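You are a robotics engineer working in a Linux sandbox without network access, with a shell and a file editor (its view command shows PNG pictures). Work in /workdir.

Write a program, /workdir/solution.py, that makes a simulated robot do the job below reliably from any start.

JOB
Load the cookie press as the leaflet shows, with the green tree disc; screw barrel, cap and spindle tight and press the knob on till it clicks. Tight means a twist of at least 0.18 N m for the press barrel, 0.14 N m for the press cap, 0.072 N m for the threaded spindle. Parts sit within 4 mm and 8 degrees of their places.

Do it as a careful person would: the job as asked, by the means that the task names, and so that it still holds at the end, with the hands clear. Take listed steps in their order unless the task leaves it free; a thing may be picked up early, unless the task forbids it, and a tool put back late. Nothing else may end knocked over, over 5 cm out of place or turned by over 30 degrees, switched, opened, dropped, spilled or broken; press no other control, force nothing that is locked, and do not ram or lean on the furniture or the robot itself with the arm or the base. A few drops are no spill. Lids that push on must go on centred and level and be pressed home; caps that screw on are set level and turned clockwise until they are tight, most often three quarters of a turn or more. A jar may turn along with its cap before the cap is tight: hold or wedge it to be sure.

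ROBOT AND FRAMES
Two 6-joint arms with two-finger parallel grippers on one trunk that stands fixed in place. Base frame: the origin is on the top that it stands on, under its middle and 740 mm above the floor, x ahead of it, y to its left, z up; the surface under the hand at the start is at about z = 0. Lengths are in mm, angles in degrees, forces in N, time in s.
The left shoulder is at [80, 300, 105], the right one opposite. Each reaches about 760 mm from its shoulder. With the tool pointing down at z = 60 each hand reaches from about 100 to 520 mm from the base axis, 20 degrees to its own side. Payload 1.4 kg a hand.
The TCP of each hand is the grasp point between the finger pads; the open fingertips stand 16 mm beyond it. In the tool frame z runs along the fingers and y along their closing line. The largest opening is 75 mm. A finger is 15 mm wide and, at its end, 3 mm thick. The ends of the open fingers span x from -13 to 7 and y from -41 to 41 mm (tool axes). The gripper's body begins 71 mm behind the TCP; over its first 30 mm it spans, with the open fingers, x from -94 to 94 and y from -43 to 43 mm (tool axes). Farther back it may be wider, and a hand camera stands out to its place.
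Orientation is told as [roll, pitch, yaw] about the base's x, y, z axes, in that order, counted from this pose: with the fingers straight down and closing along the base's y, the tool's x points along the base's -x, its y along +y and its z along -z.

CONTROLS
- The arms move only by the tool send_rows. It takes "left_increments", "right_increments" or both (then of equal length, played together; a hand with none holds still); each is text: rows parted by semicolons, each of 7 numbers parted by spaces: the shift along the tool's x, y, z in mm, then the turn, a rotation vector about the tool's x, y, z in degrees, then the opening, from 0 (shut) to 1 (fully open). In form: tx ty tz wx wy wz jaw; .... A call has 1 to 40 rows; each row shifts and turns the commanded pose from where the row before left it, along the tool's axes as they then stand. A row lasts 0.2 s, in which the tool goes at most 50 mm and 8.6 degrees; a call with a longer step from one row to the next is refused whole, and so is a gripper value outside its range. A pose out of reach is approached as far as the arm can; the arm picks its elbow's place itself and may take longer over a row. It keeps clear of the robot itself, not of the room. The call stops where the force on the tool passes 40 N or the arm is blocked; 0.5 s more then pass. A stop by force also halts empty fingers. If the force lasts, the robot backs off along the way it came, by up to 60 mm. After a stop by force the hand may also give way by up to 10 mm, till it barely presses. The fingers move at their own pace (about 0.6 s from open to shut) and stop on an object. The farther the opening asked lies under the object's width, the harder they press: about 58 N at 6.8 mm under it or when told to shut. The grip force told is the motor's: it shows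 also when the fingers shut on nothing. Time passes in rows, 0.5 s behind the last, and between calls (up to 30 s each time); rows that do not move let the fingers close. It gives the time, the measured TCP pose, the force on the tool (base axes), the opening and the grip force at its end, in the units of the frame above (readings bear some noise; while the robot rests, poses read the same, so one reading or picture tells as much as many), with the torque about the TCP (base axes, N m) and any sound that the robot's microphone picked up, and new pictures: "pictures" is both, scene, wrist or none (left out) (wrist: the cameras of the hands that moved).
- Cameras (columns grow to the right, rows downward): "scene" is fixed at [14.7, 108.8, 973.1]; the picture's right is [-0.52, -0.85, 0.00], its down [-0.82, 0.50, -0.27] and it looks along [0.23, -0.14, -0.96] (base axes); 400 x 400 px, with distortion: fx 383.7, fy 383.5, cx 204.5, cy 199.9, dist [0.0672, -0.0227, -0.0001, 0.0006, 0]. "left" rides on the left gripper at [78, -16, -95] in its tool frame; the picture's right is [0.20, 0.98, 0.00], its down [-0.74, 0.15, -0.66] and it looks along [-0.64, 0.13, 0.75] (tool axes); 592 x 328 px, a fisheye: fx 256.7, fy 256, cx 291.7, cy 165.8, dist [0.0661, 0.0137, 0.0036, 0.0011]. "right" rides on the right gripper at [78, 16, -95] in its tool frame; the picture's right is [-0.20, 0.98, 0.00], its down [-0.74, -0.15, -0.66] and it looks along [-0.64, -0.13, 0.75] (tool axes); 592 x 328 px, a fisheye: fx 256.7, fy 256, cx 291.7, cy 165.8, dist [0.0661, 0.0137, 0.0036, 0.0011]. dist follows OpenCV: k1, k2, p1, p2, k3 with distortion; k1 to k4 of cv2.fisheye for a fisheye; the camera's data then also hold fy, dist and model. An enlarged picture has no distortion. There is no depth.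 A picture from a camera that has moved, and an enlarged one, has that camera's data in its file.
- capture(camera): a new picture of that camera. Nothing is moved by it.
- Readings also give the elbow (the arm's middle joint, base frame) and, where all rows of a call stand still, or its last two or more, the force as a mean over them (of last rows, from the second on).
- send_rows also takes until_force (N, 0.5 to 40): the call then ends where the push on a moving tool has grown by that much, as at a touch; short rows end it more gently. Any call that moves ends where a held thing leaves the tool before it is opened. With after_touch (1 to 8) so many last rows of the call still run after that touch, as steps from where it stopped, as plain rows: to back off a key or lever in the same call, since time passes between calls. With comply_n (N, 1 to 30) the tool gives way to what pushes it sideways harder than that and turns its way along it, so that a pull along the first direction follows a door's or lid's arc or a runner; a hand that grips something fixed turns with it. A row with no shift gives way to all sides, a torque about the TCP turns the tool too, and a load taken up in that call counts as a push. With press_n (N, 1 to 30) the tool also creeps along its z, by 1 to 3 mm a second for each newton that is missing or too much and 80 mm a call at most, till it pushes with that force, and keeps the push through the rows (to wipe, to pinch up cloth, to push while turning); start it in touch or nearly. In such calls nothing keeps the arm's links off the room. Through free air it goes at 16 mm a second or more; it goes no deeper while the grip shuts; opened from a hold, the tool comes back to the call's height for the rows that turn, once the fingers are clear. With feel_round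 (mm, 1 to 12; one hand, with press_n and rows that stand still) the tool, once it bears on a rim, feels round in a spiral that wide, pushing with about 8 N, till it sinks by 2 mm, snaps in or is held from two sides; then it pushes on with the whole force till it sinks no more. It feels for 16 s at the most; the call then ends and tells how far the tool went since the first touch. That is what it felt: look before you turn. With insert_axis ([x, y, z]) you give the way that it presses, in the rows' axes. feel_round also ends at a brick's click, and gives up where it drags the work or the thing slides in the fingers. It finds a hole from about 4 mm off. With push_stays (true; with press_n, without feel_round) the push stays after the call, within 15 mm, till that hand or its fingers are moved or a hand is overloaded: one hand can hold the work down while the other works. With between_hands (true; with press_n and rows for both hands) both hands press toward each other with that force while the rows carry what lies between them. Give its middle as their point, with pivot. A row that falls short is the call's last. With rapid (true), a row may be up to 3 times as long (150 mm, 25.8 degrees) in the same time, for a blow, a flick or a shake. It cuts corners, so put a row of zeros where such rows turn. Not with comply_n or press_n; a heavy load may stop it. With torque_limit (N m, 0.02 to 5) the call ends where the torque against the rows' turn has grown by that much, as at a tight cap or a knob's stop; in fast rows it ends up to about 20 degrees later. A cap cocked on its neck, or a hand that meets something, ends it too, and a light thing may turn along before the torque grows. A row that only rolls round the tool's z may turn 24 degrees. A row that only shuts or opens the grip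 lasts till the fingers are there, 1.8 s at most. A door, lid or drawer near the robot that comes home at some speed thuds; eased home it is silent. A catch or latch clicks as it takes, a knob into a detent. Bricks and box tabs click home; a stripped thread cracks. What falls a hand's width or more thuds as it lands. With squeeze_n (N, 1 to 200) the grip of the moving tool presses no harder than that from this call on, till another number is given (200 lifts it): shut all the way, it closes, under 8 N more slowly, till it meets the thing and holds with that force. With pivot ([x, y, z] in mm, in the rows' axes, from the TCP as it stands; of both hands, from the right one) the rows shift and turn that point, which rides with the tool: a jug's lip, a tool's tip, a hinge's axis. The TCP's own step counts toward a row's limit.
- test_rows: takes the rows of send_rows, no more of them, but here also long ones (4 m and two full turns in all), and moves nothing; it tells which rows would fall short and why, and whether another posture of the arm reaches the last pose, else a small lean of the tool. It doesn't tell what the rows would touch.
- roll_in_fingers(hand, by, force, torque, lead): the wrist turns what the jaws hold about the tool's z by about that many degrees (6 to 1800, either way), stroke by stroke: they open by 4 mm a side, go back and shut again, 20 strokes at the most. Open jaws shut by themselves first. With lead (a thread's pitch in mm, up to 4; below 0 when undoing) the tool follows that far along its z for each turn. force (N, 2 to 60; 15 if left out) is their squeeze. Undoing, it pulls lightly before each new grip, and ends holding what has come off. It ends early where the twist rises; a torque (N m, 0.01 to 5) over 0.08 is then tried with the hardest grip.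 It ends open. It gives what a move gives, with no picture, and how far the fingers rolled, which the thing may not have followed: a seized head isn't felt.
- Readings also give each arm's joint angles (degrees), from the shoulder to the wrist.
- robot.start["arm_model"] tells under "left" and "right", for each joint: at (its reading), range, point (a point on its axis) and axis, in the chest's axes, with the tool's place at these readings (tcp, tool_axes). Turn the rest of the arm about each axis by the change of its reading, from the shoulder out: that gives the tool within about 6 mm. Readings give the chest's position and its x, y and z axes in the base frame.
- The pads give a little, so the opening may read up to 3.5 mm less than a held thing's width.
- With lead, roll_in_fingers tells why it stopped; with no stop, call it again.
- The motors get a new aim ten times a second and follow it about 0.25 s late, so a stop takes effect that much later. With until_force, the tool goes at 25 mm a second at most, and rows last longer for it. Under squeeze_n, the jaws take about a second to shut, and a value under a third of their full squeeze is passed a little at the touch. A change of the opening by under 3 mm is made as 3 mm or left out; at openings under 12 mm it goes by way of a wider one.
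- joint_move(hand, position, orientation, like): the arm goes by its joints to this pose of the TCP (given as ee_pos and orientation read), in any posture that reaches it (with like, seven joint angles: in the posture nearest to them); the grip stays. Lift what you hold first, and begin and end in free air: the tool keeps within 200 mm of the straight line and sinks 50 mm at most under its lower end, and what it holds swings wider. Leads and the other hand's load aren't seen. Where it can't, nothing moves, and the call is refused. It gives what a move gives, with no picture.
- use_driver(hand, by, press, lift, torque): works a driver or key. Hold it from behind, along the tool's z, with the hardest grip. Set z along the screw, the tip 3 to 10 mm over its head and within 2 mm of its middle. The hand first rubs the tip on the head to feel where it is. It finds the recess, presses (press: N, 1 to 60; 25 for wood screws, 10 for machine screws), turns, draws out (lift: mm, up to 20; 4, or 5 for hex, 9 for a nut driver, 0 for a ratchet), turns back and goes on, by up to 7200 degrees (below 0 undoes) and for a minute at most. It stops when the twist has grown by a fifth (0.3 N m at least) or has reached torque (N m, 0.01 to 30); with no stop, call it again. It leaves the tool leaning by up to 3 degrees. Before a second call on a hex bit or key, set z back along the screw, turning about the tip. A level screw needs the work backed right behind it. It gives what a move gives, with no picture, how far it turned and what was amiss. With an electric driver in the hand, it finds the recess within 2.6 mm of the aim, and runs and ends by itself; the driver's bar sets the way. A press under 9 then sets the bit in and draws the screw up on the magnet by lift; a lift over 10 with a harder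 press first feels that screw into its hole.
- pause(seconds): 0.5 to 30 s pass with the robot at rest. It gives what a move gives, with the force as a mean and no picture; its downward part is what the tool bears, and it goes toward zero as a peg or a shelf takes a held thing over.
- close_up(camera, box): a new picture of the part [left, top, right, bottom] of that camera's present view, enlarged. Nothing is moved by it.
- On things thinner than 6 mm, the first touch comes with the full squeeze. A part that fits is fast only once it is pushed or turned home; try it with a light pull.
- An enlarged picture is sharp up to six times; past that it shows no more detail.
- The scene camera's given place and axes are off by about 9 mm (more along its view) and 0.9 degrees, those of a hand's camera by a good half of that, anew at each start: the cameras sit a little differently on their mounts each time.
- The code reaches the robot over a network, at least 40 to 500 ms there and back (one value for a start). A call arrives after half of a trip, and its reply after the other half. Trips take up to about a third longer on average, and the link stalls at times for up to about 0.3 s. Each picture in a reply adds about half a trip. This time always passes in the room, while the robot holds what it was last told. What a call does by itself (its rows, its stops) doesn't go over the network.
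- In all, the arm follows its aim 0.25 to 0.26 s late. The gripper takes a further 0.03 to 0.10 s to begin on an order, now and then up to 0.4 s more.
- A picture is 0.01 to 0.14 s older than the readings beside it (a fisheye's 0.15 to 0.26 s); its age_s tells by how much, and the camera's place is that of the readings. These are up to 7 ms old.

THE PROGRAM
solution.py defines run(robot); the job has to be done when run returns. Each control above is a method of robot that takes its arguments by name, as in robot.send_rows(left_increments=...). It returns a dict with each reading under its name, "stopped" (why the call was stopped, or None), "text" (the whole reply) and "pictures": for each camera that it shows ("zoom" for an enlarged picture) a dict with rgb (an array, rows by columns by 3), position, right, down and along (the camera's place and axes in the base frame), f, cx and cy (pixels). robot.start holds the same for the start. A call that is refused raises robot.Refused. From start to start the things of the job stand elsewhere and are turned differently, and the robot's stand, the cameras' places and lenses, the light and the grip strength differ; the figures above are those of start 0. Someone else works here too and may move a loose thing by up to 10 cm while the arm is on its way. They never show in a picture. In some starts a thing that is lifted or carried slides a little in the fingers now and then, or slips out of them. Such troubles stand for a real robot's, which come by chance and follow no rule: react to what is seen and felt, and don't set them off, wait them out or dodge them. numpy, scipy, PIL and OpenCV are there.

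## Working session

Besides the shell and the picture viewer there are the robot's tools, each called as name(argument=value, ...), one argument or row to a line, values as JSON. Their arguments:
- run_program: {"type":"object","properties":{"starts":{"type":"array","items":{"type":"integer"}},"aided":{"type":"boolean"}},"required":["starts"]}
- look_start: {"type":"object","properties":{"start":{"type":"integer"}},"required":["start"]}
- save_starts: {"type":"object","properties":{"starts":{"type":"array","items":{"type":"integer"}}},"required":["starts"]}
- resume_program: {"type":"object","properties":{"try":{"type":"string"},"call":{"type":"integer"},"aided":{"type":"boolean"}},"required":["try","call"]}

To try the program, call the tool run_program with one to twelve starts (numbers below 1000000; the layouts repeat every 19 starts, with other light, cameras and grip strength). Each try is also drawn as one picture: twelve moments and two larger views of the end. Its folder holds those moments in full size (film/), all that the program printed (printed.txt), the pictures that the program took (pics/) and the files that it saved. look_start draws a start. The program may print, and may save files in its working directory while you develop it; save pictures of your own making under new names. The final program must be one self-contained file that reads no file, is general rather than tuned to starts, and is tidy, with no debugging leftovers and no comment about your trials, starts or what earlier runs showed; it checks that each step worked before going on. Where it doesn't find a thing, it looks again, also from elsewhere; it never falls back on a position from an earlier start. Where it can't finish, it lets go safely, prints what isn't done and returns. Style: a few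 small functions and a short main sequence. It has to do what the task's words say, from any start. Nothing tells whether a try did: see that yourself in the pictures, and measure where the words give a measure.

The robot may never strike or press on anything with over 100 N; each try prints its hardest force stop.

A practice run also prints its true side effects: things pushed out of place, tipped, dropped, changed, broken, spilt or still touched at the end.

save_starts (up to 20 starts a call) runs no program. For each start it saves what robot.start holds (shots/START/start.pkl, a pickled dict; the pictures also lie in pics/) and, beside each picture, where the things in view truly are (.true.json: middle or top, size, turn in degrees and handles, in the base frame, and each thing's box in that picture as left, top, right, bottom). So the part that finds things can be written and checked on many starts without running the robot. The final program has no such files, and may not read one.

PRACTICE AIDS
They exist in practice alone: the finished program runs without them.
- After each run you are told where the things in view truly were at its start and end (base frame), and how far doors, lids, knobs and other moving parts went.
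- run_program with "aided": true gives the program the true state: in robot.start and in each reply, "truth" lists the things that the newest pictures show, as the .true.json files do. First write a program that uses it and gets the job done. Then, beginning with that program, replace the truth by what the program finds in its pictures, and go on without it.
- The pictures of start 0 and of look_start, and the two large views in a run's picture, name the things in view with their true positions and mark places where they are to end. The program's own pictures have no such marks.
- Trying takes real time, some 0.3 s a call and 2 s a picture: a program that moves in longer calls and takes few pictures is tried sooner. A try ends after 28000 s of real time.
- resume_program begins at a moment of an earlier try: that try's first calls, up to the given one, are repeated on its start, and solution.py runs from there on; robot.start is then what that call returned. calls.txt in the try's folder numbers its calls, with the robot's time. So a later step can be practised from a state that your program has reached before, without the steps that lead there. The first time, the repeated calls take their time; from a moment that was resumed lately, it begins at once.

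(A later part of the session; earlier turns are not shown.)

```bash
cd /workdir; cat src/e_fit.py src/f_find.py src/m_survey.py src/n_look.py
```

```text
# ---------------------------------------------------------------- fitting parts to pictures

BINS = 81       # offsets at which an edge is looked for
# The match of each part where an enlarged picture shows it plainly, and the shares of that which tell
# that it is there at all, and where it is when it is known to be there.
PLAIN = {"ring": 0.35, "disc": 0.48, "barrel": 0.38, "dough": 0.49, "piston": 0.5, "cap": 0.58, "spindle": 0.38,
         "knob": 0.5}
SURELY, FAINTLY = 0.74, 0.54


def evidence(part, view, others, reach):
    """For each edge point that the view shows: how the picture changes across it, within reach mm.

    Returns the edge strengths by offset, the points, and the directions of the offsets.
    """
    points, directions = part.edges(view.eye, 2.0)
    seen = view.clear(view.project(points))
    for body in dict.fromkeys([part, *others]):
        if seen.any():
            seen[seen] = ~body.hides(points[seen], view.eye)
    points, directions = points[seen], directions[seen]
    dent = part.frame[:3, :3] @ part.dent
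    points = points - np.outer((points - part.at(0)) @ dent, unit(dent))
    pixels, normals = view.project(points), unit(np.cross(directions, view.eye - points))
    if not len(points):
        return np.zeros((0, BINS)), points, normals
    square = unit(view.project(points + directions) - pixels) @ [[0, 1], [-1, 0]]
    scale = np.sum((view.project(points + normals) - pixels) * square, -1)
    spots = pixels[:, None] + (square * scale[:, None])[:, None] * np.linspace(-reach, reach, BINS)[:, None]
    blur = max(np.median(np.abs(scale)) * reach / 16, 0.6 * view.grain)
    gx, gy = (cv2.remap(slope, spots.astype(np.float32), None, cv2.INTER_LINEAR) for slope in view.slopes(blur))
    crossing = norm(gx * square[:, None, :1] + gy * square[:, None, 1:])
    running = norm(gy * square[:, None, :1] - gx * square[:, None, 1:])
    strength = np.maximum(crossing - 1.5 * running, 0) * view.clear(spots)
    return np.sqrt(strength / (strength + 0.15)), points, normals


def match(parts, views, others, reach):
    """How well the parts' edges meet those in the views, against what lies within reach mm of them."""
    strength = np.concatenate([evidence(part, view, [*parts, *others], reach)[0] for part in parts for view in views])
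    middle = strength[:, BINS // 2 - 6:BINS // 2 + 7]
    return np.sum(middle.max(1) - np.median(strength, 1)) / (len(strength) + 25 * len(views))


def fit(parts, views, shift, tilt, pivot, others=(), rounds=(1, 0.5, 0.25, 0.12)):
    """Moves parts, as one body, to where their edges best meet those in the views.

    They may lie off by about shift along and tilt about the pivot's axes.
    """
    spread, random = np.r_[shift * np.ones(3), tilt * np.ones(3)] + 1e-3, np.random.default_rng(0)
    size = max(norm(part.middle - pivot[:3, 3]) + max(part.height / 2, part.radius) for part in parts)
    gone = np.zeros(6)
    for share in rounds:
        scatter = spread * share
        reach = max(2.5 * scatter[:3].max() + np.radians(scatter[3:].max()) * size, 1.5)
        found = [evidence(part, view, [*parts, *others], reach) for part in parts for view in views]
        strength, points, normals = map(np.concatenate, zip(*found))
        if len(strength) < 20:
            return
        table = np.pad(strength - np.percentile(strength, 30, axis=1, keepdims=True), ((0, 0), (1, 1)))
        levers = np.radians(np.cross(points - pivot[:3, 3], normals))
        slopes = np.c_[normals @ pivot[:3, :3], levers @ pivot[:3, :3]] * (BINS - 1) / 2 / reach
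        step, cover = np.zeros(6), np.diag(scatter ** 2)
        for _ in range(8):
            steps = random.multivariate_normal(step, cover, 400, method="eigh")
            bins = np.clip(steps @ slopes.T + (BINS + 2) / 2, 0, BINS + 1).astype(int)
            merit = table[np.arange(len(table)), bins].mean(1)
            best = steps[np.argsort(merit - 0.002 * np.sum(((gone + steps) / spread) ** 2, -1))[-30:]]
            step, cover = best.mean(0), np.cov(best.T) + 0.05 * cover
        gone += step
        motion = pivot @ pose(step[:3], turn(step[3:])) @ np.linalg.inv(pivot)
        pivot = motion @ pivot
        for part in parts:
            part.frame = motion @ part.frame


def sight(parts, views, shift, tilt, pivot, others, least=FAINTLY):
    """Fits parts to enlarged pictures, first close by and then farther off. False if these don't show them."""
    start = [part.frame for part in parts]
    best, carried = (least * PLAIN[parts[0].name], start), np.linalg.inv(start[0]) @ pivot
    for scale in (1, 3):
        if scale > 1:
            fit(parts, views, scale * np.array(shift), scale * np.array(tilt), pivot, others, (1, 0.6, 0.35))
        fit(parts, views, shift, tilt, parts[0].frame @ carried, others)
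        gone = np.linalg.solve(pivot, parts[0].frame @ carried)[:3, 3]
        merit = match(parts, views, others, 3) - 0.01 * norm(gone / shift) - 0.005 * (scale - 1)
        best = max(best, (merit, [part.frame for part in parts]), key=lambda option: option[0])
        for part, frame in zip(parts, start):
            part.frame = frame
    for part, frame in zip(parts, best[1]):
        part.frame = frame
    return best[1] is not start


# ---------------------------------------------------------------- finding things

# Colours against the table's wood: the mean and the spread of brightness and two hues.
LOOKS = {
    "green": [(-0.4, -1.15, 0.2), (0.3, 0.25, 0.12)],
    "yellow": [(0, -0.5, 0.8), (0.3, 0.15, 0.22)],
    "red": [(-0.5, 1.25, -0.18), (0.3, 0.28, 0.1)],
    "orange": [(-0.8, 0.42, 0.3), (0.35, 0.13, 0.16)],
    "cream": [(0, -0.105, 0.15), (0.3, 0.03, 0.09)],
    "grey": [(-0.3, 0.01, -0.16), (0.45, 0.035, 0.09)],
}
WOOD, PAPER = (0.25, 0.025, 0.06), (0.15, 0.025, 0.05)       # the spreads of the two backgrounds
COLOURS = {"disc": "green", "cross disc": "yellow", "star disc": "red", "knob": "red", "cap": "orange",
           "ring": "orange", "dough": "cream", "barrel": None, "piston": "grey", "spindle": "grey"}
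SPARES = ("cross disc", "star disc")
VOXEL, CORNER, GRID = 4, np.array([80, -480, 2]), (120, 240, 32)
VOXELS = (np.moveaxis(np.indices(GRID), 0, -1) * VOXEL + CORNER).astype(np.float32)
RESTS = [UP, -UP] + [turn(yaw * UP) @ turn(tilt * Y) @ UP for tilt, step in ((45, 45), (90, 15))
                     for yaw in range(0, 360, step)]


def backgrounds(view, table):
    """The pixels that look toward the table's top, and those that look toward the leaflet."""
    rays = view.rays(np.indices(view.rgb.shape[1::-1]).T) @ view.frame[:3, :3].T
    ground = view.eye + rays * (view.eye[2] / np.maximum(-rays[..., 2:], 1e-3))
    frame, half = table.leaflet
    eye, along = carry(np.linalg.inv(frame), view.eye), rays @ frame[:3, :3]
    face = eye + along * ((-half[0] - eye[0]) / np.maximum(along[..., :1], 1e-3))
    paper = np.all(np.abs(face[..., 1:]) < half[1:] + [10, 5], -1) & (carry(frame, face)[..., 2] > 0)
    top = np.all((ground[..., :2] > [20, -600]) & (ground[..., :2] < [600, 600]), -1) & ~paper
    return top & ~view.fingers, paper & ~view.fingers


def colour_shares(view, top, paper):
    """For each pixel, how likely it has each of the looks."""
    tones = cv2.GaussianBlur(view.tones, (0, 0), 0.8) - np.median(view.tones[top], axis=0)
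    tones[..., 1] -= 0.65 * tones[..., 2]

    def odds(mean, spread):
        return np.exp(-np.sum(((tones - mean) / spread) ** 2, -1) / 2) / np.prod(spread)
    rivals = 3 + 3 * odds(0, WOOD)
    if paper.any():
        rivals += 30 * paper * odds(np.median(tones[paper], axis=0), PAPER)
    looks = np.stack([odds(*look) for look in LOOKS.values()], -1)
    return (looks / (looks + rivals[..., None])).astype(np.float32)


def colour_votes(views, table):
    """For each look, in what share of the views each voxel over the table shows it."""
    votes, count = np.zeros((*GRID, len(LOOKS)), np.float32), np.full(GRID, 2, np.float32)
    for view in views:
        (top, paper), pixels = backgrounds(view, table), view.project(VOXELS)
        if top.sum() < 3000:
            continue
        seen = view.inside(pixels)
        columns, rows = np.moveaxis(np.where(seen[..., None], pixels + 0.5, 0).astype(int), -1, 0)
        seen &= (top | paper)[rows, columns]
        votes[seen] += colour_shares(view, top, paper)[rows[seen], columns[seen]]
        count += seen
    return dict(zip(LOOKS, np.moveaxis(votes / count[..., None], -1, 0)))


def peaks(score, count=4):
    """The best cells of a map of the table, as their scores and places."""
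    for _ in range(count):
        cell = np.array(np.unravel_index(score.argmax(), score.shape))
        yield score.max(), np.append(CORNER[:2] + cell * VOXEL, 0)
        score[tuple(slice(max(k - 8, 0), k + 9) for k in cell)] = -1


def coloured_places(part, votes):
    """Likely ways for a part to rest on the table: with its colour within it, and none of it around."""
    part.frame = pose(-part.height / 2 * UP)
    cloud = np.random.default_rng(0).uniform(-1, 1, (30000, 3)) * (np.array([part.radius] * 2 + [part.height / 2]) + 12)
    gap = part.gap(cloud)
    inner, outer = cloud[gap < 0][:150], cloud[(gap > 5) & (gap < 12)][:150]
    layers = np.pad(np.moveaxis(votes, 2, 0), ((0, 0), (20, 20), (20, 20)))

    def mean(points):
        cells = np.rint((points - CORNER * UP) / VOXEL).astype(int) + [20, 20, 0]
        cells = cells[(cells[:, 2] >= 0) & (cells[:, 2] < GRID[2])]
        return sum(layers[z, x:x + GRID[0], y:y + GRID[1]] for x, y, z in cells) / len(cells)

    for axis, floor in itertools.product(RESTS, (4, POST) if part.height < 5 else (6,)):
        frame = standing((0, 0, 0), axis)
        frame = lifted(frame, floor - carry(frame, inner)[:, 2].min())
        for score, place in peaks(mean(carry(frame, inner)) - mean(carry(frame, outer))):
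            yield score * (1.5 if axis[2] == 1 else 1), pose(place) @ frame @ part.frame


def lying_places(part, views):
    """Likely places of a lying tube, which mirrors the table: each edge votes for the axis it would outline."""
    votes, levels = np.zeros((2, 2, 24, *GRID[:2])), (part.radius, part.radius + BOARD)
    for view in views:
        gx, gy = (slope[..., 0] for slope in view.slopes(1.0))
        edge = cv2.Canny((1000 * gx).astype(np.int16), (1000 * gy).astype(np.int16), 50, 100, L2gradient=True) > 0
        edge &= ~view.fingers
        pixels = np.argwhere(edge)[:, ::-1]
        rays, beside = (view.rays(p) @ view.frame[:3, :3].T for p in (pixels, pixels + unit(np.c_[gy[edge], -gx[edge]])))
        normals = unit(np.cross(rays, beside))
        yaws = np.degrees(np.arctan2(normals[:, 0], -normals[:, 1])) % 180
        normals *= np.sign(np.sum(normals * np.cross(turn(yaws[:, None] * UP) @ X, rays), -1))[:, None]
        for k, side in np.ndindex(2, 2):
            start = view.eye + (2 * side - 1) * part.radius * normals
            far = (start[:, 2] - levels[k]) / np.maximum(-rays[:, 2], 1e-3)
            cells = ((start + rays * far[:, None] - CORNER)[:, :2] / VOXEL + 0.5)
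            votes[k, side] += np.histogramdd(np.c_[yaws / 7.5, cells], [np.arange(n + 1) for n in votes.shape[2:]])[0]
    votes = ndimage.gaussian_filter1d(np.sqrt(votes), 0.6, 2, mode="wrap")
    cells = np.moveaxis(np.indices((33, 33)) - 16, 0, -1) * VOXEL
    for k, j in np.ndindex(2, 24):
        axis = turn(7.5 * (j + 0.5) * UP) @ X
        off = cells @ np.cross(UP, axis)[:2]
        line = (np.abs(cells @ axis[:2]) < part.height / 2) * (np.exp(-off ** 2 / 12) - 0.35 * np.exp(-off ** 2 / 100))
        for score, place in peaks(np.minimum(*(cv2.filter2D(side, -1, line) for side in votes[k, :, j]))):
            yield score, standing(place + levels[k] * UP - part.height / 2 * axis, axis)


def best_views(part, views, count=8):
    def worth(view):
        return view.clear(view.project(outline([part]))).mean() / norm(view.eye - part.middle)
    return sorted(views, key=worth)[-count:]


def find(table, part, views, votes):
    """Stands a part where it best fits the views, and tells how well it does."""
    if part.name == "barrel":
        places, shift = lying_places(part, views), (2.5, 2.5, 10)
    else:
        votes = votes[COLOURS[part.name]].copy()
        votes[votes > 0.05] *= table.gap(VOXELS[votes > 0.05], table.stands) > 2
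        if part.name in SPARES:
            votes *= norm(VOXELS - table.stands[0].middle) < 120
        places, shift = coloured_places(part, votes), (5, 5, 3)
    tried, options = [], [(0, -1, part.frame)]
    for score, part.frame in sorted(places, key=lambda place: -place[0]):
        if len(tried) == 10 or (tried and score < 0.6 * options[1][1]):
            break
        if table.gap(part.middle[None], table.stands) > 8 and not any(
                norm(middle - part.middle) < 25 and abs(axis @ part.axis) > 0.8 for middle, axis in tried):
            tried.append((part.middle, part.axis))
            near = best_views(part, views)
            fit([part], near, shift, (3, 3, 0), part.centre, rounds=(1, 0.5))
            fit([part], near, 2, (8, 8, 0), part.centre, rounds=(1, 0.5, 0.25))
            options.append((match([part], near, [], 6), score, part.frame))
    merit, _, part.frame = max(options, key=lambda option: option[0] * option[1])
    return merit


def find_leaflet(views):
    """The box round the leaflet, from the features that lie in its leaning plane."""
    points = []
    for i, j, a, b in matched_rays(views):
        a, b, base = a @ views[i].frame[:3, :3].T, b @ views[j].frame[:3, :3].T, views[j].eye - views[i].eye
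        square = np.cross(a, b)
        good = (np.abs(unit(square) @ base) < 2) & (norm(square) > 0.15)
        points.append((views[i].eye + a * (np.sum(np.cross(base, b) * square, -1) / norm(square) ** 2)[:, None])[good])
    points = np.concatenate(points)
    points = points[np.all((points > [250, -500, 15]) & (points < [750, 500, 300]), -1)]
    trios = points[np.random.default_rng(0).integers(len(points), size=(500, 3))]
    normals = unit(np.cross(trios[:, 1] - trios[:, 0], trios[:, 2] - trios[:, 0]))
    near = np.abs(points @ normals.T - np.sum(normals * trios[:, 0], -1)) < 5
    points = points[near[:, (near.sum(0) * (np.abs(normals[:, 0]) > 0.5)).argmax()]]
    normal = np.linalg.svd(points - points.mean(0), full_matrices=False)[2][2]
    back = normal * np.sign(normal[0])
    side = unit(np.cross(UP, back))
    frame = pose(points.mean(0), np.column_stack([back, side, np.cross(back, side)]))
    ends = np.percentile((points - points.mean(0)) @ side, [0.5, 99.5])
    half = np.array([40, np.ptp(ends) / 2 + 25, 160])
    return frame @ pose([half[0] - 2, ends.mean(), half[2] - 10 - frame[2, 3] / frame[2, 2]]), half


# ---------------------------------------------------------------- survey

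# For the left arm, mirrored for the right: the tool's x, y, z, yaw, pitch and lean.
LOOKOUTS = [(320, 300, 160, 0, 0, 0), (210, 330, 165, -80, 5, 12), (215, 280, 160, -10, 3, 0),
            (250, 130, 160, -20, 0, 0), (220, 30, 170, -100, 5, 25), (160, 80, 270, -45, 35, 0),
            (220, 160, 190, 0, 40, -30), (260, 330, 270, -55, 35, 25)]
PARKING = (230, 350, 220, 10, 22, 0)


def station(arm, x, y, z, yaw, pitch, lean):
    return pose([x, y * arm.side, z], facing(yaw * arm.side, pitch, lean * arm.side))


def park(arms):
    for arm in arms:
        if not arm.parked:
            arm.travel(station(arm, *PARKING))
        arm.parked, arm.shun = True, None


def tour(arm, attempt):
    """Pictures from an arm's lookouts. These shift from one attempt to the next, and rise over what is in the way."""
    views, random = [], np.random.default_rng(attempt)
    for lookout in LOOKOUTS:
        lookout = lookout + min(attempt, 1) * random.uniform(-1, 1, 6) * [25, 25, 0, 15, 0, 0]
        for rise in (0, 50, 100):
            tool = station(arm, *lookout + rise * np.array([0, 0, 1, 0, 0.25, 0]))
            if arm.joints(tool)[1] > 1 and arm.clearance(arm.joints(tool)[0], arm.width) > 15:
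                arm.travel(tool)
                views.append(arm.view(arm.robot.capture(camera=arm.name)["pictures"][arm.name]))
                break
    park([arm])
    return views


def chart(table, views, but=(), missed=None):
    """Maps the parts that lie about. One that the views hardly show stays where it was, unless it was missed there."""
    votes, known = colour_votes(views, table), table.parts
    table.parts = {part.name: part for part in but if part} if known and known["ring"] in but else {}
    for name in COLOURS:
        part = known.get(name) or Part(name)
        before = part.frame
        if part not in but and find(table, part, views, votes) < 0.14 and before is not None and name != missed:
            part.frame = before
        part.confirmed = name == missed and norm(part.middle - carry(before, part.height / 2 * UP)) < 10
        table.parts[name] = part
        for stand, (owner, level) in zip(table.stands, (("disc", POST), ("spindle", BOARD))):
            upright = abs(part.axis[2]) > 0.95 and abs(outline([part])[:, 2].min() - level - 3) < 8
            if name == owner and part not in but and (upright or before is None):
                stand.frame = pose(part.middle * [1, 1, 0])
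        if name == "ring":
            table.press = table.press or [part]
            table.stack(part.middle, part.height / 2)
            table.top = part.at(0)[2]
    table.floor = BOARD


def first_survey(arms, table):
    views = []
    for arm in arms:
        arm.glide(pose([-10, 0, 150 - arm.aim[2, 3]]) @ arm.aim, 12)
        views += tour(arm, 0)
    calibrate(arms, views)
    table.leaflet = find_leaflet(views)
    chart(table, views)


def search(arms, table, name):
    """Surveys the table anew for a missing thing, well clear of where a missing press may stand."""
    fixtures = table.fixtures
    if name == "press":
        top = max(outline(table.press)[:, 2])
        table.fixtures = fixtures + [pillar("unknown", table.press[0].at(0), 120, top)]
    table.floor = TALLEST
    try:
        park(arms)
        views = [view for arm in arms for view in tour(arm, table.failures)]
    finally:
        table.fixtures, table.floor = fixtures, BOARD
    placed = [arm.load for arm in arms] + table.press[int(name == "press"):]
    chart(table, views, placed, "ring" if name == "press" else name)


# ---------------------------------------------------------------- looking closely

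Vantage = namedtuple("Vantage", "score arm tool")


def vantages(arms, parts, points, way, slant):
    """Poses for a hand's camera to see points of some parts from, at a slant to a direction, the best first."""
    middle, distance = (points.max(0) + points.min(0)) / 2, 125 + 0.7 * np.ptp(points, axis=0).max()
    frames, options = pose(middle, facing(*grid(YAWS[::2], np.arange(-20, 61, 10), (-25, 0, 25)))), []
    for arm, back in itertools.product(arms, (0, 50, 100)):
        view = View(arm, arm.lens)
        spot = arm.mount[:3, 3] * [1, 0, 1] + (distance + back) * turn((-12 if arm.load else -28) * Y) @ UP
        tools = frames @ pose(-spot)
        lines = (tools @ arm.mount)[:, :3, 3] - middle
        off = np.abs(angle(lines, way) - slant)
        tools, lines, off = tools[off < 25], lines[off < 25], off[off < 25]
        free = arm.table.gap(middle + lines[:, None] * np.linspace(0.2, 1, 9)[:, None], [arm.load, *parts]).min(-1)
        score = np.minimum(np.minimum(arm.ease(tools, arm.span), free + 2), 20) - off / 2.5 - effort(arm, tools)
        score -= 25 * (1 - view.clear(view.project(carry(view.tool @ np.linalg.inv(tools), points[::4]))).mean(-1))
        options += map(Vantage, score - 4 * arm.parked - back / 20, itertools.repeat(arm), tools)
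    return sorted(options, key=lambda option: -option.score)


def effort(arm, tools):
    """What it costs to turn the hand to each pose. After a failure chance adds to it, so that others get a turn."""
    chance = np.random.default_rng(arm.table.failures).uniform(0, 2 * min(arm.table.failures, 2), len(tools))
    return 0.015 * norm(turn_of(tools[:, :3, :3] @ arm.tool[:3, :3].T)) + chance


def go(arms, arm, tool):
    """Takes one hand to a pose, with the other out of its way."""
    park([other for other in arms if other is not arm])
    arm.travel(tool)


def find_near(part, view, shift, tilt, others, least):
    """Fits a part to an enlarged picture as it should stand, or else leaning any way."""
    start, middle = part.frame, part.middle
    for lean in [np.zeros(3), *(20 * turn(YAWS[::10, None] * part.axis) @ start[:3, 0])]:
        part.frame = swing(middle, lean) @ start
        if sight([part], [view], shift, tilt, pose(middle), others, least):
            return
    part.frame = start
    raise Missing(part.name)


def find_exactly(arm, part):
    view = arm.zoom(outline([part]), 30)
    find_near(part, view, (3, 3, 1.8), 3, arm.table.around(part), FAINTLY if part.confirmed else SURELY)


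def find_press(table, views, height, but):
    """Finds the press without one part in enlarged pictures, most exactly about a height."""
    table.stack(np.append(table.press[0].at(0)[:2], table.top), 0)
    seen = sight(table.shell(but), views, (2.5, 2.5, 1.2), (0.4, 0.4, 0), table.seat(height), [but, *table.press])
    table.stack(table.press[0].at(height), height)
    table.top += 0.2 * np.clip(table.press[0].at(0)[2] - table.top, -2, 2)
    return seen


def rim_edge(part, view, radius, height):
    """How marked an edge there is at a radius of the barrel's end, once that end is fitted to the view."""
    fit([part], [view], 1.5, (1, 1, 0), part.frame @ pose(height * UP))
    radii = np.arange(20, 24, 0.1)
    pixels = view.project(part.circle(radii, height))
    tones = cv2.remap(view.tones, pixels.astype(np.float32), None, cv2.INTER_LINEAR)
    steps = norm(np.gradient(ndimage.uniform_filter1d(tones, 3, 0), axis=0)) * view.clear(pixels).all(0)
    return (steps / (steps.max(0) + 0.01)).mean(1)[np.abs(radii - radius) < 0.25].max()


def right_way(arm, part):
    """Whether the barrel's top is where it is thought to be. That end alone is chamfered inside."""
    start, view = part.frame, arm.zoom(part.circle(part.radius, part.height))
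    chamfered = rim_edge(part, view, 21.8, part.height)
    part.reverse()
    plain = rim_edge(part, view, 21, 0)
    part.frame = start
    return chamfered > plain


def tell_ends(arms, part):
    """Finds the barrel's foot, which alone takes the ring's thread."""
    foot, top = (vantages(arms, [part], part.circle(part.radius, height), way, 32)[0]
                 for height, way in ((0, -part.axis), (part.height, part.axis)))
    if foot.score > top.score:
        top = foot
        part.reverse()
    go(arms, top.arm, top.tool)
    find_exactly(top.arm, part)
    if not right_way(top.arm, part):
        part.reverse()


def astray(table, part, height):
    """How far a part's foot is beside the press's axis, how far above a height, and how much it leans."""
    offset = part.at(0) - table.seat(height)[:3, 3]
    return norm(offset[:2]), offset[2], angle(part.axis, UP)


def at_press(table, part):
    return norm((part.middle - table.press[0].middle)[:2]) < 15


def colours(view, points):
    """The red, green and blue of those points that lie in the picture and beside the fingers."""
    columns, rows = np.rint(view.project(points)[view.clear(view.project(points))]).astype(int).T
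    return view.rgb[rows, columns].T


def colour_shows(view, part, press):
    """Whether the disc or the dough lies in the press. The walls mirror them, so colour tells more than edges."""
    if part.name == "disc":
        rim, floor = (colours(view, press[0].circle(*circle)) for circle in ((26, 22), (19, 12)))
        return np.sum(rim[1] > rim[0]) <= 0.03 * rim.shape[1] and np.sum(floor[1] > floor[0]) > floor.shape[1] / 2
    top = part.circle(np.array([5, 10, 15]), part.height).reshape(-1, 3)
    red = colours(view, top[~press[-1].hides(top, view.eye)])[0]
    return np.sum(red > 0.55 * np.median(view.rgb[..., 0])) > 0.7 * len(red)


def inspect(arms, table, part):
    """Checks that a part which the hand has left rests in the press. If not, it no longer counts to it."""
    place = PLACES[part.name]
    _, arm, tool = vantages(arms, table.press, outline(table.press), UP, place.slant)[0]
    go(arms, arm, tool)
    view = arm.zoom(outline(table.press))
    if not find_press(table, [view], place.rim, part):
        raise Missing("press")
    table.press.remove(part)
    if part.name not in ("disc", "dough"):
        find_near(part, view, (1, 1, 2), 0.5 if part.name in INNER else 2, table.press, FAINTLY)
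    elif not colour_shows(view, part, table.press):
        raise Missing(part.name)
    aside, above, lean = astray(table, part, place.rest)
    if part.name == "barrel" and above < -2.6 and not right_way(arm, part):
        part.reverse()
        raise Trouble("the barrel is upside down")
    if aside > 4.5 or above > 4 or lean > 6:
        raise Trouble(f"the {part.name} sits {above:.0f} mm high, {aside:.0f} mm aside and {lean:.0f} degrees askew")
    table.add(part, part.level)
```

```bash
cd /workdir; cat src/p_hands.py src/q_screw.py src/z_main.py
```

```text
# ---------------------------------------------------------------- taking

# The height on the part that meets this spot of the tool, the tool's pitches against the part's
# axis (the best first), and the squeeze in N.
Grip = namedtuple("Grip", "height spot pitches squeeze")
GRIPS = {
    "disc": Grip(1.2, (2, 0, 12), (12, 20, 4, 28, -8), 25),
    "barrel": Grip(72, (-2, 0, 2), (55, 63, 45, -55, -65, -45, 70), 200),
    "dough": Grip(70, (0, 0, 8), (20, 28, 12, 36, 45, 55, 65, -55, 75, -65), 4),
    "piston": Grip(19.5, (2, 0, 12.5), (12, 20, 28, 4, -8, -20), 200),
    "cap": Grip(8, (1, 0, 10), (12, 20, 28, 4, -8, -20), 200),
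    "spindle": Grip(89, (-1, 0, 4), (30, 25, 36, 45, 55, 65, -55, -65), 200),
    "knob": Grip(9, (1, 0, 10), (28, 22, 35, -28, -36, -45), 200),
}
CROSSWISE = (80, -80, 65, -65, 95, -95, 55, -55, 110, -110)       # pitches for a part that is only laid aside
LONG, EITHER_WAY_UP = ("barrel", "dough", "spindle"), ("disc", "dough")
STANDOFF = 48       # how far behind a grip the hand stops to look

Stance = namedtuple("Stance", "score arm tool")     # the tool's pose in the part's frame


def holding(grip, pitch):
    """The frame of a part in that of the tool which grips it."""
    return pose(grip.spot) @ np.linalg.inv(pose(grip.height * UP, facing(0, pitch)))


def girth(part, height):
    radii = np.arange(0, 40, 0.25)
    return 2 * radii[part.gap(carry(part.frame, np.outer(radii, X) + height * UP)) <= 0].max()


def ground(part):
    return min(outline([part])[:, 2].min(), BOARD + 5)


def lowest(part):
    """How low in the press the hand takes a part's foot, roughly."""
    return max(PLACES[part.name].rest, PLACES[part.name].rim + 12 - GRIPS[part.name].height)


def room_at_press(arm, part, hold, width):
    """For each yaw, how well the arm can stand over the press and put a part in."""
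    table = arm.table
    low, high = (arm.ease(spun(table.seat(level), YAWS) @ np.linalg.inv(hold), width, [part, *table.press], 0)
                 for level in (lowest(part), PLACES[part.name].rim + 20))
    return np.minimum(low, high + 2)


def stance(arms, part, aside):
    """The best arm and grip to take a part with and, unless it is only laid aside, to put it in."""
    grip, turns, best = GRIPS[part.name], spun(np.eye(4), YAWS), Stance(0, None, None)
    width = girth(part, grip.height) + 9
    if part.name in EITHER_WAY_UP or (aside and part.name == "barrel"):
        turns = np.r_[turns, turns @ part.end_for_end]
    near_first = sorted(arms, key=lambda arm: -arm.side * part.middle[1])
    for (rank, pitch), arm in itertools.product(enumerate(CROSSWISE if aside else grip.pitches), near_first):
        hold = holding(grip, pitch)
        tools = part.frame @ turns @ np.linalg.inv(hold)
        tools = tools[tools[:, 2, 2] < -0.3]
        if len(tools) and best.score < 15 - 0.5 * rank:
            score = np.minimum(arm.ease(tools, width, [part], ground(part)),
                               arm.ease(backed(tools, STANDOFF), OPEN, [], ground(part)) + 3)
            worth = min(score.max(), 16) - 0.5 * rank
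            if worth > best.score and not aside:
                worth = min(worth, room_at_press(arm, part, hold, width).max() - 0.5 * rank)
            if worth > best.score:
                tool = tools[np.argmax(score - effort(arm, tools))]
                best = Stance(worth, arm, np.linalg.inv(part.frame) @ tool)
    return best


def approach(arms, part, aside):
    """Brings a hand right behind its grip on a part, and finds the part exactly from there."""
    for _ in range(3):
        _, arm, tool = stance(arms, part, aside)
        if arm is None:
            raise Trouble(f"there is no room to grip the {part.name} as it lies")
        foot, axis = part.at(0), part.axis
        go(arms, arm, backed(part.frame @ tool, STANDOFF))
        find_exactly(arm, part)
        if norm(part.at(0) - foot) < 9 and angle(part.axis, axis) < 6:
            break
    return arm, part.frame @ tool


def measure_load(arm, views):
    """Finds how the load sits in the fingers, between which it may have slid or swung."""
    part, start, pivot = arm.load, arm.load.frame, arm.tool @ pose(GRIPS[arm.load.name].spot)
    for swung in (0, 20, -20, 40, -40):
        part.frame = swing(pivot[:3, 3], swung * pivot[:3, 1]) @ start
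        if sight([part], views, (2, 0.5, 2), (0.7, 3, 0.7), pivot, arm.table.around(part)):
            arm.hold = np.linalg.inv(arm.tool) @ part.frame
            return True
    part.frame = start
    return False


def take(arms, part, aside=False):
    """Grips a part and lifts it. Tells which arm has it."""
    grip = GRIPS[part.name]
    width = girth(part, grip.height)
    arm, tool = approach(arms, part, aside)
    rooms = [arm.ease(tool, width + spare, [part], ground(part)) for spare in (9, 16)]
    arm.opening = width + (16 if rooms[1] > min(rooms[0], 10) - 1 else 9)
    tips = carry(tool, finger_corners(arm.opening)[:, 0].reshape(-1, 3))[:, 2].min()
    tool = lifted(tool, max(ground(part) + min(grip.height - 2.7, 2) - tips, 0))
    arm.glide(backed(tool, 28), 10)
    arm.settle(1.2)
    arm.glide(tool, 7)
    if tips > ground(part):
        arm.settle(1.2)
    arm.jaws(0, 6, squeeze_n=grip.squeeze)
    if not 0.7 * width < arm.width < width + 4:
        raise Missing(part.name)
    if part.name in EITHER_WAY_UP and part.axis @ tool[:3, 2] > 0:
        part.reverse()
    part.dent = max(1 - arm.width / width, 0) * arm.tool[:3, 1] @ part.frame[:3, :3] * (part.name == "dough")
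    arm.load, arm.hold = part, np.linalg.inv(arm.tool) @ part.frame
    arm.grasp, arm.source = arm.width, part.frame
    arm.glide(lifted(arm.aim, 50))
    measure_load(arm, [arm.zoom(outline([part]), 20)])
    return arm


def let_go(arm, opening):
    if arm.load:
        arm.load.dent, arm.load = np.zeros(3), None
    arm.jaws(opening, 3)
    arm.retreat()


def set_down(arm, tool):
    """Lowers the load at a pose of the tool till it bears on the table, and lets go."""
    arm.travel(lifted(tool, 45))
    arm.glide(lifted(tool, 12))
    arm.settle(1.5)
    for height in range(9, -13, -3):
        arm.glide(lifted(tool, height))
        if arm.tool[2, 3] > arm.aim[2, 3] + 2.5:
            break
    let_go(arm, arm.width + 12)


def lay_aside(arm):
    """Lays a long part on the bare table and square to the arm, where it can be gripped from either end."""
    part, table, pitches = arm.load, arm.table, np.arange(-70, 71)
    pitch = pitches[np.abs((facing(0, pitches) @ arm.hold[:3, 2])[:, 2]).argmin()]
    bearing, reach, side = grid(np.arange(-70, 71, 5), (260, 300, 340, 380), (-90, 90))
    spots = arm.links.points[0] * [1, 1, 0] + reach[:, None] * (turn(bearing[:, None] * UP) @ X)
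    tools = pose(spots + part.radius * UP, facing(bearing + side, pitch)) @ pose(-carry(arm.hold, part.height / 2 * UP))
    off_boards = norm(spots[:, None] - [stand.at(0) for stand in table.stands]).min(-1) - BOARD_SPAN
    score = np.minimum(arm.ease(tools, OPEN, [], 0), 13) + np.minimum(table.gap(spots, [part]), 70) / 5
    set_down(arm, tools[np.argmax(score + np.minimum(off_boards, 0) / 5 - norm(spots - table.press[0].middle) / 100)])


def fetch(arms, table, part):
    """Takes a part such that it can go in foot first. One that lies badly for that is first laid aside."""
    if part.name == "barrel" and not at_press(table, part):
        tell_ends(arms, part)
    if part.name in LONG and part.axis[2] < 0.7 and stance(arms, part, False).score < 6:
        lay_aside(take(arms, part, aside=True))
    return take(arms, part)


# ---------------------------------------------------------------- putting in

def longest_run(free):
    """The highest yaw and the span of the longest run of free yaws."""
    labels = ndimage.label(np.tile(free, 2))[0]
    run = np.flatnonzero(labels == np.bincount(labels, labels > 0).argmax()) if free.any() else np.zeros(1)
    span = min(6 * np.ptp(run), 150)
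    return YAWS[0] + 6 * run.mean() + span / 2, span


def over(arm, height, yaw):
    """The tool's pose that holds its load on the press's axis."""
    return spun(arm.table.seat(height), yaw) @ np.linalg.inv(arm.hold)


class Watcher:
    """The free hand, while its camera looks at the press from the side of the hand that loads it."""

    def __init__(self, arms, holder):
        self.holder, self.table, self.part = holder, holder.table, holder.load
        self.arm = next(arm for arm in arms if arm is not holder)
        self.rim, self.drift = PLACES[self.part.name].rim, np.eye(4)       # drift: how the two arms disagree

    def __enter__(self):
        self.arm.shun = self.holder.bulk(astray(self.table, self.part, lowest(self.part))[1])
        options = vantages([self.arm], [self.part, *self.table.press], self.scene(), UP, 60)
        best = max(options[:150], key=self.worth)
        if self.worth(best) > -15:
            self.arm.travel(best.tool)
        return self

    def __exit__(self, *_):
        park([self.arm])

    def worth(self, vantage):
        """A vantage should be free to get to, and look past the holder, best along its fingers' closing line."""
        arm, holder, share = self.arm, self.holder, np.linspace(0.1, 1, 10)[:, None]
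        way = arm.clearance(arm.goal + share * (arm.joints(vantage.tool)[0] - arm.goal), arm.span).min()
        spot = self.table.press[0].at(self.rim)
        line = (vantage.tool @ arm.mount)[:3, 3] - spot
        balls = np.array([ball for ball in hand_balls(holder.width, holder.side) if ball[3] > 13])
        free = (cdist(spot + share * line, carry(holder.tool, balls[:, :3])) - balls[:, 3]).min()
        sideways = abs(unit(line[:2]) @ unit(holder.tool[:2, 1]))
        return vantage.score + 3 * min(way - 10, 0) + min(free - 30, 0) / 2 + 12 * (sideways - 1)

    def scene(self):
        points = outline([self.part, *self.table.press])
        return points[np.abs(points[:, 2] - self.rim + 30) < 100]

    def register(self, view, parts, point, shift, tilt):
        """Places the watcher's picture such that it shows parts where the holder has them."""
        start, pivot = [part.frame for part in parts], standing(point, unit(view.eye - point))
        seen = sight(parts, [view], shift, tilt, pivot, [self.part, *self.table.press])
        self.drift = start[0] @ np.linalg.inv(parts[0].frame) @ self.drift
        for part, frame in zip(parts, start):
            part.frame = frame
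        view.place(self.drift)
        return seen

    def look(self):
        """Finds the load in the fingers and the press as it stands to the load. Tells whether the press shows."""
        table, part, ring = self.table, self.part, self.table.press[0]
        views = [self.holder.zoom(np.r_[outline([part]), ring.circle(32, self.rim)])]
        if not self.arm.parked:
            side = self.arm.zoom(carry(np.linalg.inv(self.drift), self.scene()), 20)
            side.other = self.holder
            side.place(self.drift)
            if self.register(side, table.shell(part), ring.at(self.rim), 3, 0.5):
                views.append(side)
        if not measure_load(self.holder, views):
            raise Trouble(f"the {part.name} doesn't show in the fingers")
        for side in views[1:]:
            self.register(side, [part], part.at(0), 1.5, 0.2)
        return find_press(table, views, self.rim, part)


def deepest(arm, yaw, opening):
    """How low the load can be held before it rests or the fingers near the press."""
    place = PLACES[arm.load.name]
    levels = np.arange(place.rim + 12, place.rest - 2.5, -0.5)
    balls = np.r_[hand_balls(arm.width, arm.side), hand_balls(opening, arm.side)]
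    gaps = arm.table.gap(carry(over(arm, levels, yaw), balls[:, :3]), [arm.load]) - balls[:, 3]
    return levels[max(np.cumprod(gaps.min(-1) > 2.8).sum() - 1, 0)]


def line_up(arm, watcher, yaw, level):
    """Brings the load's foot to a level on the press's axis."""
    for tolerance in (-1, 0.7, 0.7, 0.9, 1.1, 1.3, np.inf):
        if not watcher.look():
            raise Missing("press")
        aside, above, lean = astray(arm.table, arm.load, level)
        if lean > 10:
            raise Trouble(f"the {arm.load.name} has swung in the fingers")
        if max(aside, abs(above) / 3, lean / 2.5) < tolerance:
            return
        arm.glide(over(arm, level, yaw), 5)
        arm.settle(0)


def insert(arm, watcher, yaw, opening):
    """Lowers the load into the press as far as the fingers can go with it."""
    part, place = arm.load, PLACES[arm.load.name]
    for _ in range(4):
        line_up(arm, watcher, yaw, max(place.rim + place.hover, deepest(arm, yaw, opening)))
        depth, above_rim, start = deepest(arm, yaw, opening), arm.aim, astray(arm.table, part, 0)[1]
        if depth > place.rim:
            return
        for level in sorted({max(depth, place.rim - 12), depth}, reverse=True):
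            arm.glide(lifted(above_rim, level - start), 2 if level > place.rim - 20 else 8)
            watcher.look()
            aside, above, lean = astray(arm.table, part, max(level, place.rest))
            if aside > 8 or above + min(aside, 2) > 4.3 or lean > 8:
                break
        else:
            return
        arm.glide(above_rim, 4)
        if watcher.look() and astray(arm.table, part, place.rim)[1] < -1:      # a thread has caught after all
            arm.glide(lifted(above_rim, depth - start), 2)
            return
    raise Trouble(f"the {part.name} doesn't go in")


def press_home(arm):
    """Pushes the load down ever harder till it has clicked."""
    for push in range(8, 34, 4):
        arm.move(rest=2, push=push)
        if arm.clicked:
            break
    arm.move(rest=3, push=np.linspace(push, 0, 5)[1:])
    if not arm.clicked:
        raise Trouble(f"the {arm.load.name} doesn't click")


def put_in(arms, arm):
    part, place = arm.load, PLACES[arm.load.name]
    opening = girth(part, GRIPS[part.name].height) + (4 if part.name == "piston" else 12)
    room = room_at_press(arm, part, arm.hold, opening)
    yaw, span = longest_run(room > min(8, room.max() - 3)) if part.name == "spindle" else (YAWS[room.argmax()], 0)
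    go(arms, arm, over(arm, place.rim + 22, yaw))
    arm.clicked = False
    with Watcher(arms, arm) as watcher:
        insert(arm, watcher, yaw, opening)
    if part.name == "knob":
        press_home(arm)
    arm.load, part.dent = None, np.zeros(3)
    arm.table.add(part, place.rest)
    if part.name == "spindle":      # it stands by itself only once its thread has caught
        stroke(arm, part, arm.hold, yaw, span, 6)
    let_go(arm, opening)


# ---------------------------------------------------------------- screwing

# How a threaded part is gripped, its thread's lead, the twist that is tight in N m, and the push in N
# by which the table's friction holds the press against that twist.
Thread = namedtuple("Thread", "grip lead tight push")
THREADS = {
    "barrel": Thread(Grip(95, (0, 0, 4), (12, 20, 4, 28), 200), 3, 0.18, 30),
    "cap": Thread(GRIPS["cap"]._replace(pitches=(12, 20, 28, 4)), 3, 0.14, 26),
    "spindle": Thread(GRIPS["spindle"]._replace(pitches=(25, 30, 20, 36, 45)), 4, 0.072, 19),
}


def free_turn(arm, part, hold):
    """The first yaw and the span of the longest free stroke round a part's axis."""
    tools = spun(part.frame, YAWS) @ np.linalg.inv(hold)
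    rooms = [arm.ease(backed(tools, by), OPEN, arm.table.press, 0) for by in (0, 35)]
    return longest_run((rooms[0] > 9) & (rooms[1] > 3))


def best_turner(arms, part, grip):
    """The arm and the hold that give the longest strokes."""
    def worth(option):
        arm, pitch = option
        return free_turn(arm, part, holding(grip, pitch))[1] * (1 - abs(pitch - 12) / 60) * (1 - 0.15 * arm.parked)
    arm, pitch = max(itertools.product(arms, grip.pitches), key=worth)
    return arm, holding(grip, pitch)


def is_tight(part):
    """Whether the last two twists pass the wrist's own friction, which the first ones show, by the tight one."""
    friction = min(np.median(part.twists[:15]), 0.13)
    return min(part.twists[-2:]) - friction > THREADS[part.name].tight + 0.02


def stroke(arm, part, hold, start, span, force):
    """Turns the gripped part clockwise under a downward force, noting the twists. Tells the yaw that it got to."""
    push, pieces, lead = force, int(span / 26 + 1), THREADS[part.name].lead
    arm.move(rest=3, push=np.linspace(0, push, 4))
    for piece, angles in enumerate(np.split(np.linspace(0, span, 4 * pieces + 1)[1:], pieces)):
        push = np.clip(push + 0.6 * (force - arm.force[2]), 0.5 * force, 1.6 * force)
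        tools = spun(lifted(part.frame, -lead * angles / 360), start - angles) @ np.linalg.inv(hold)
        arm.move(arm.joints(tools)[0], push=push)
        part.twists.append(arm.moment[2])
        if piece and is_tight(part):
            break
    arm.move(rest=3, push=np.linspace(push, 0, 5)[1:])
    return start - angles[-1]


def follow(arm, part):
    """Finds the press, and how high the part that is being screwed in stands in it."""
    table, rim = arm.table, PLACES[part.name].rim
    view = arm.zoom(np.r_[outline([part]), table.press[0].circle(32, rim)])
    if not sight([part], [view], (2, 2, 1.2), (0.3, 0.3, 0), part.centre, table.press):
        raise Trouble(f"the {part.name} doesn't show on the press")
    foot = part.middle - part.height / 2 * UP
    table.stack(np.append(foot[:2], table.press[0].at(0)[2]), 0)
    find_press(table, [view], rim, part)
    part.level = foot[2] - table.press[0].at(0)[2]
    table.stack(foot, part.level)


def screw(arms, table, part):
    thread, place = THREADS[part.name], PLACES[part.name]
    arm, hold = best_turner(arms, part, thread.grip)
    opening = girth(part, thread.grip.height) + 16

    def gripping(yaw):
        return spun(part.frame, yaw) @ np.linalg.inv(hold)
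    start, span = free_turn(arm, part, hold)
    go(arms, arm, backed(gripping(start), 35))
    arm.opening = opening
    follow(arm, part)
    left = (max(part.level - place.seat, 0) / thread.lead + 1) * 360
    while left > 0 and span > 20:
        arm.glide(gripping(start), 7)
        arm.settle(1.5)
        arm.jaws(0, squeeze_n=200)
        yaw = stroke(arm, part, hold, start, span, thread.push)
        left, part.level = left - (start - yaw), max(part.level - thread.lead * (start - yaw) / 360, place.seat)
        table.stack(np.append(carry(arm.tool @ hold, thread.grip.height * UP)[:2], table.press[0].at(0)[2]), 0)
        arm.jaws(opening)
        if not is_tight(part):
            start, span = free_turn(arm, part, hold)
            start = yaw + (start - yaw + 90) % 360 - 90
        arm.move(arm.joints(gripping(np.linspace(yaw, start, int(abs(start - yaw) / 6) + 2)))[0], rest=2)
        follow(arm, part)
        if is_tight(part) and part.level < place.seat + 2.5:
            arm.retreat()
            part.level = place.seat
            return
    raise Trouble(f"the {part.name} doesn't get tight")


# ---------------------------------------------------------------- the job

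def withdraw(arm):
    """Gets a hand clear after a step went wrong. It keeps what it holds."""
    if arm.parked:
        return
    try:
        arm.move(rest=5)
        if arm.load:
            arm.glide(lifted(arm.aim, np.clip(PLACES[arm.load.name].rim + 20 - arm.load.at(0)[2], 0, 70)))
        elif arm.opening < OPEN or arm.clearance(arm.q, OPEN) < 10:
            let_go(arm, arm.width + 12)
    except Trouble as trouble:
        print(f"while withdrawing: {trouble}")


def give_up(arm):
    """Puts back what the hand holds, and gets it clear."""
    try:
        if arm.load:
            set_down(arm, arm.source @ np.linalg.inv(arm.hold))
        park([arm])
    except Trouble as trouble:
        print(f"while clearing the {arm.name} hand: {trouble}")


def assemble(arms, table, part):
    """Puts a part in its place in the press, and tries again where that goes wrong."""
    missing, doubts = None, 0
    for table.failures in range(12):
        try:
            if missing:
                search(arms, table, missing)
            if part not in table.press:
                put_in(arms, next((arm for arm in arms if arm.load), None) or fetch(arms, table, part))
            inspect(arms, table, part)
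            if part.name in THREADS:
                screw(arms, table, part)
            return
        except Trouble as trouble:
            print(f"{part.name}: {trouble}")
            missing = getattr(trouble, "name", None)
            if missing == part.name and at_press(table, part) and doubts < 2:       # it may be in all the same
                missing, doubts = None, doubts + 1
                table.add(part, PLACES[part.name].rest)
            for arm in arms:
                withdraw(arm)
    raise Trouble(f"gave up on the {part.name}")


def run(robot):
    table, steps = Table(), list(PLACES)
    arms = [Arm(robot, name, table) for name in ("left", "right")]
    try:
        first_survey(arms, table)
        while steps:
            assemble(arms, table, table.parts[steps[0]])
            steps.pop(0)
        print("The press is loaded, tight and has its knob on.")
    except (Trouble, robot.Refused) as trouble:
        print(f"Stopped: {trouble}. Not done: {', '.join(steps)}.")
    for arm in arms:
        give_up(arm)
```

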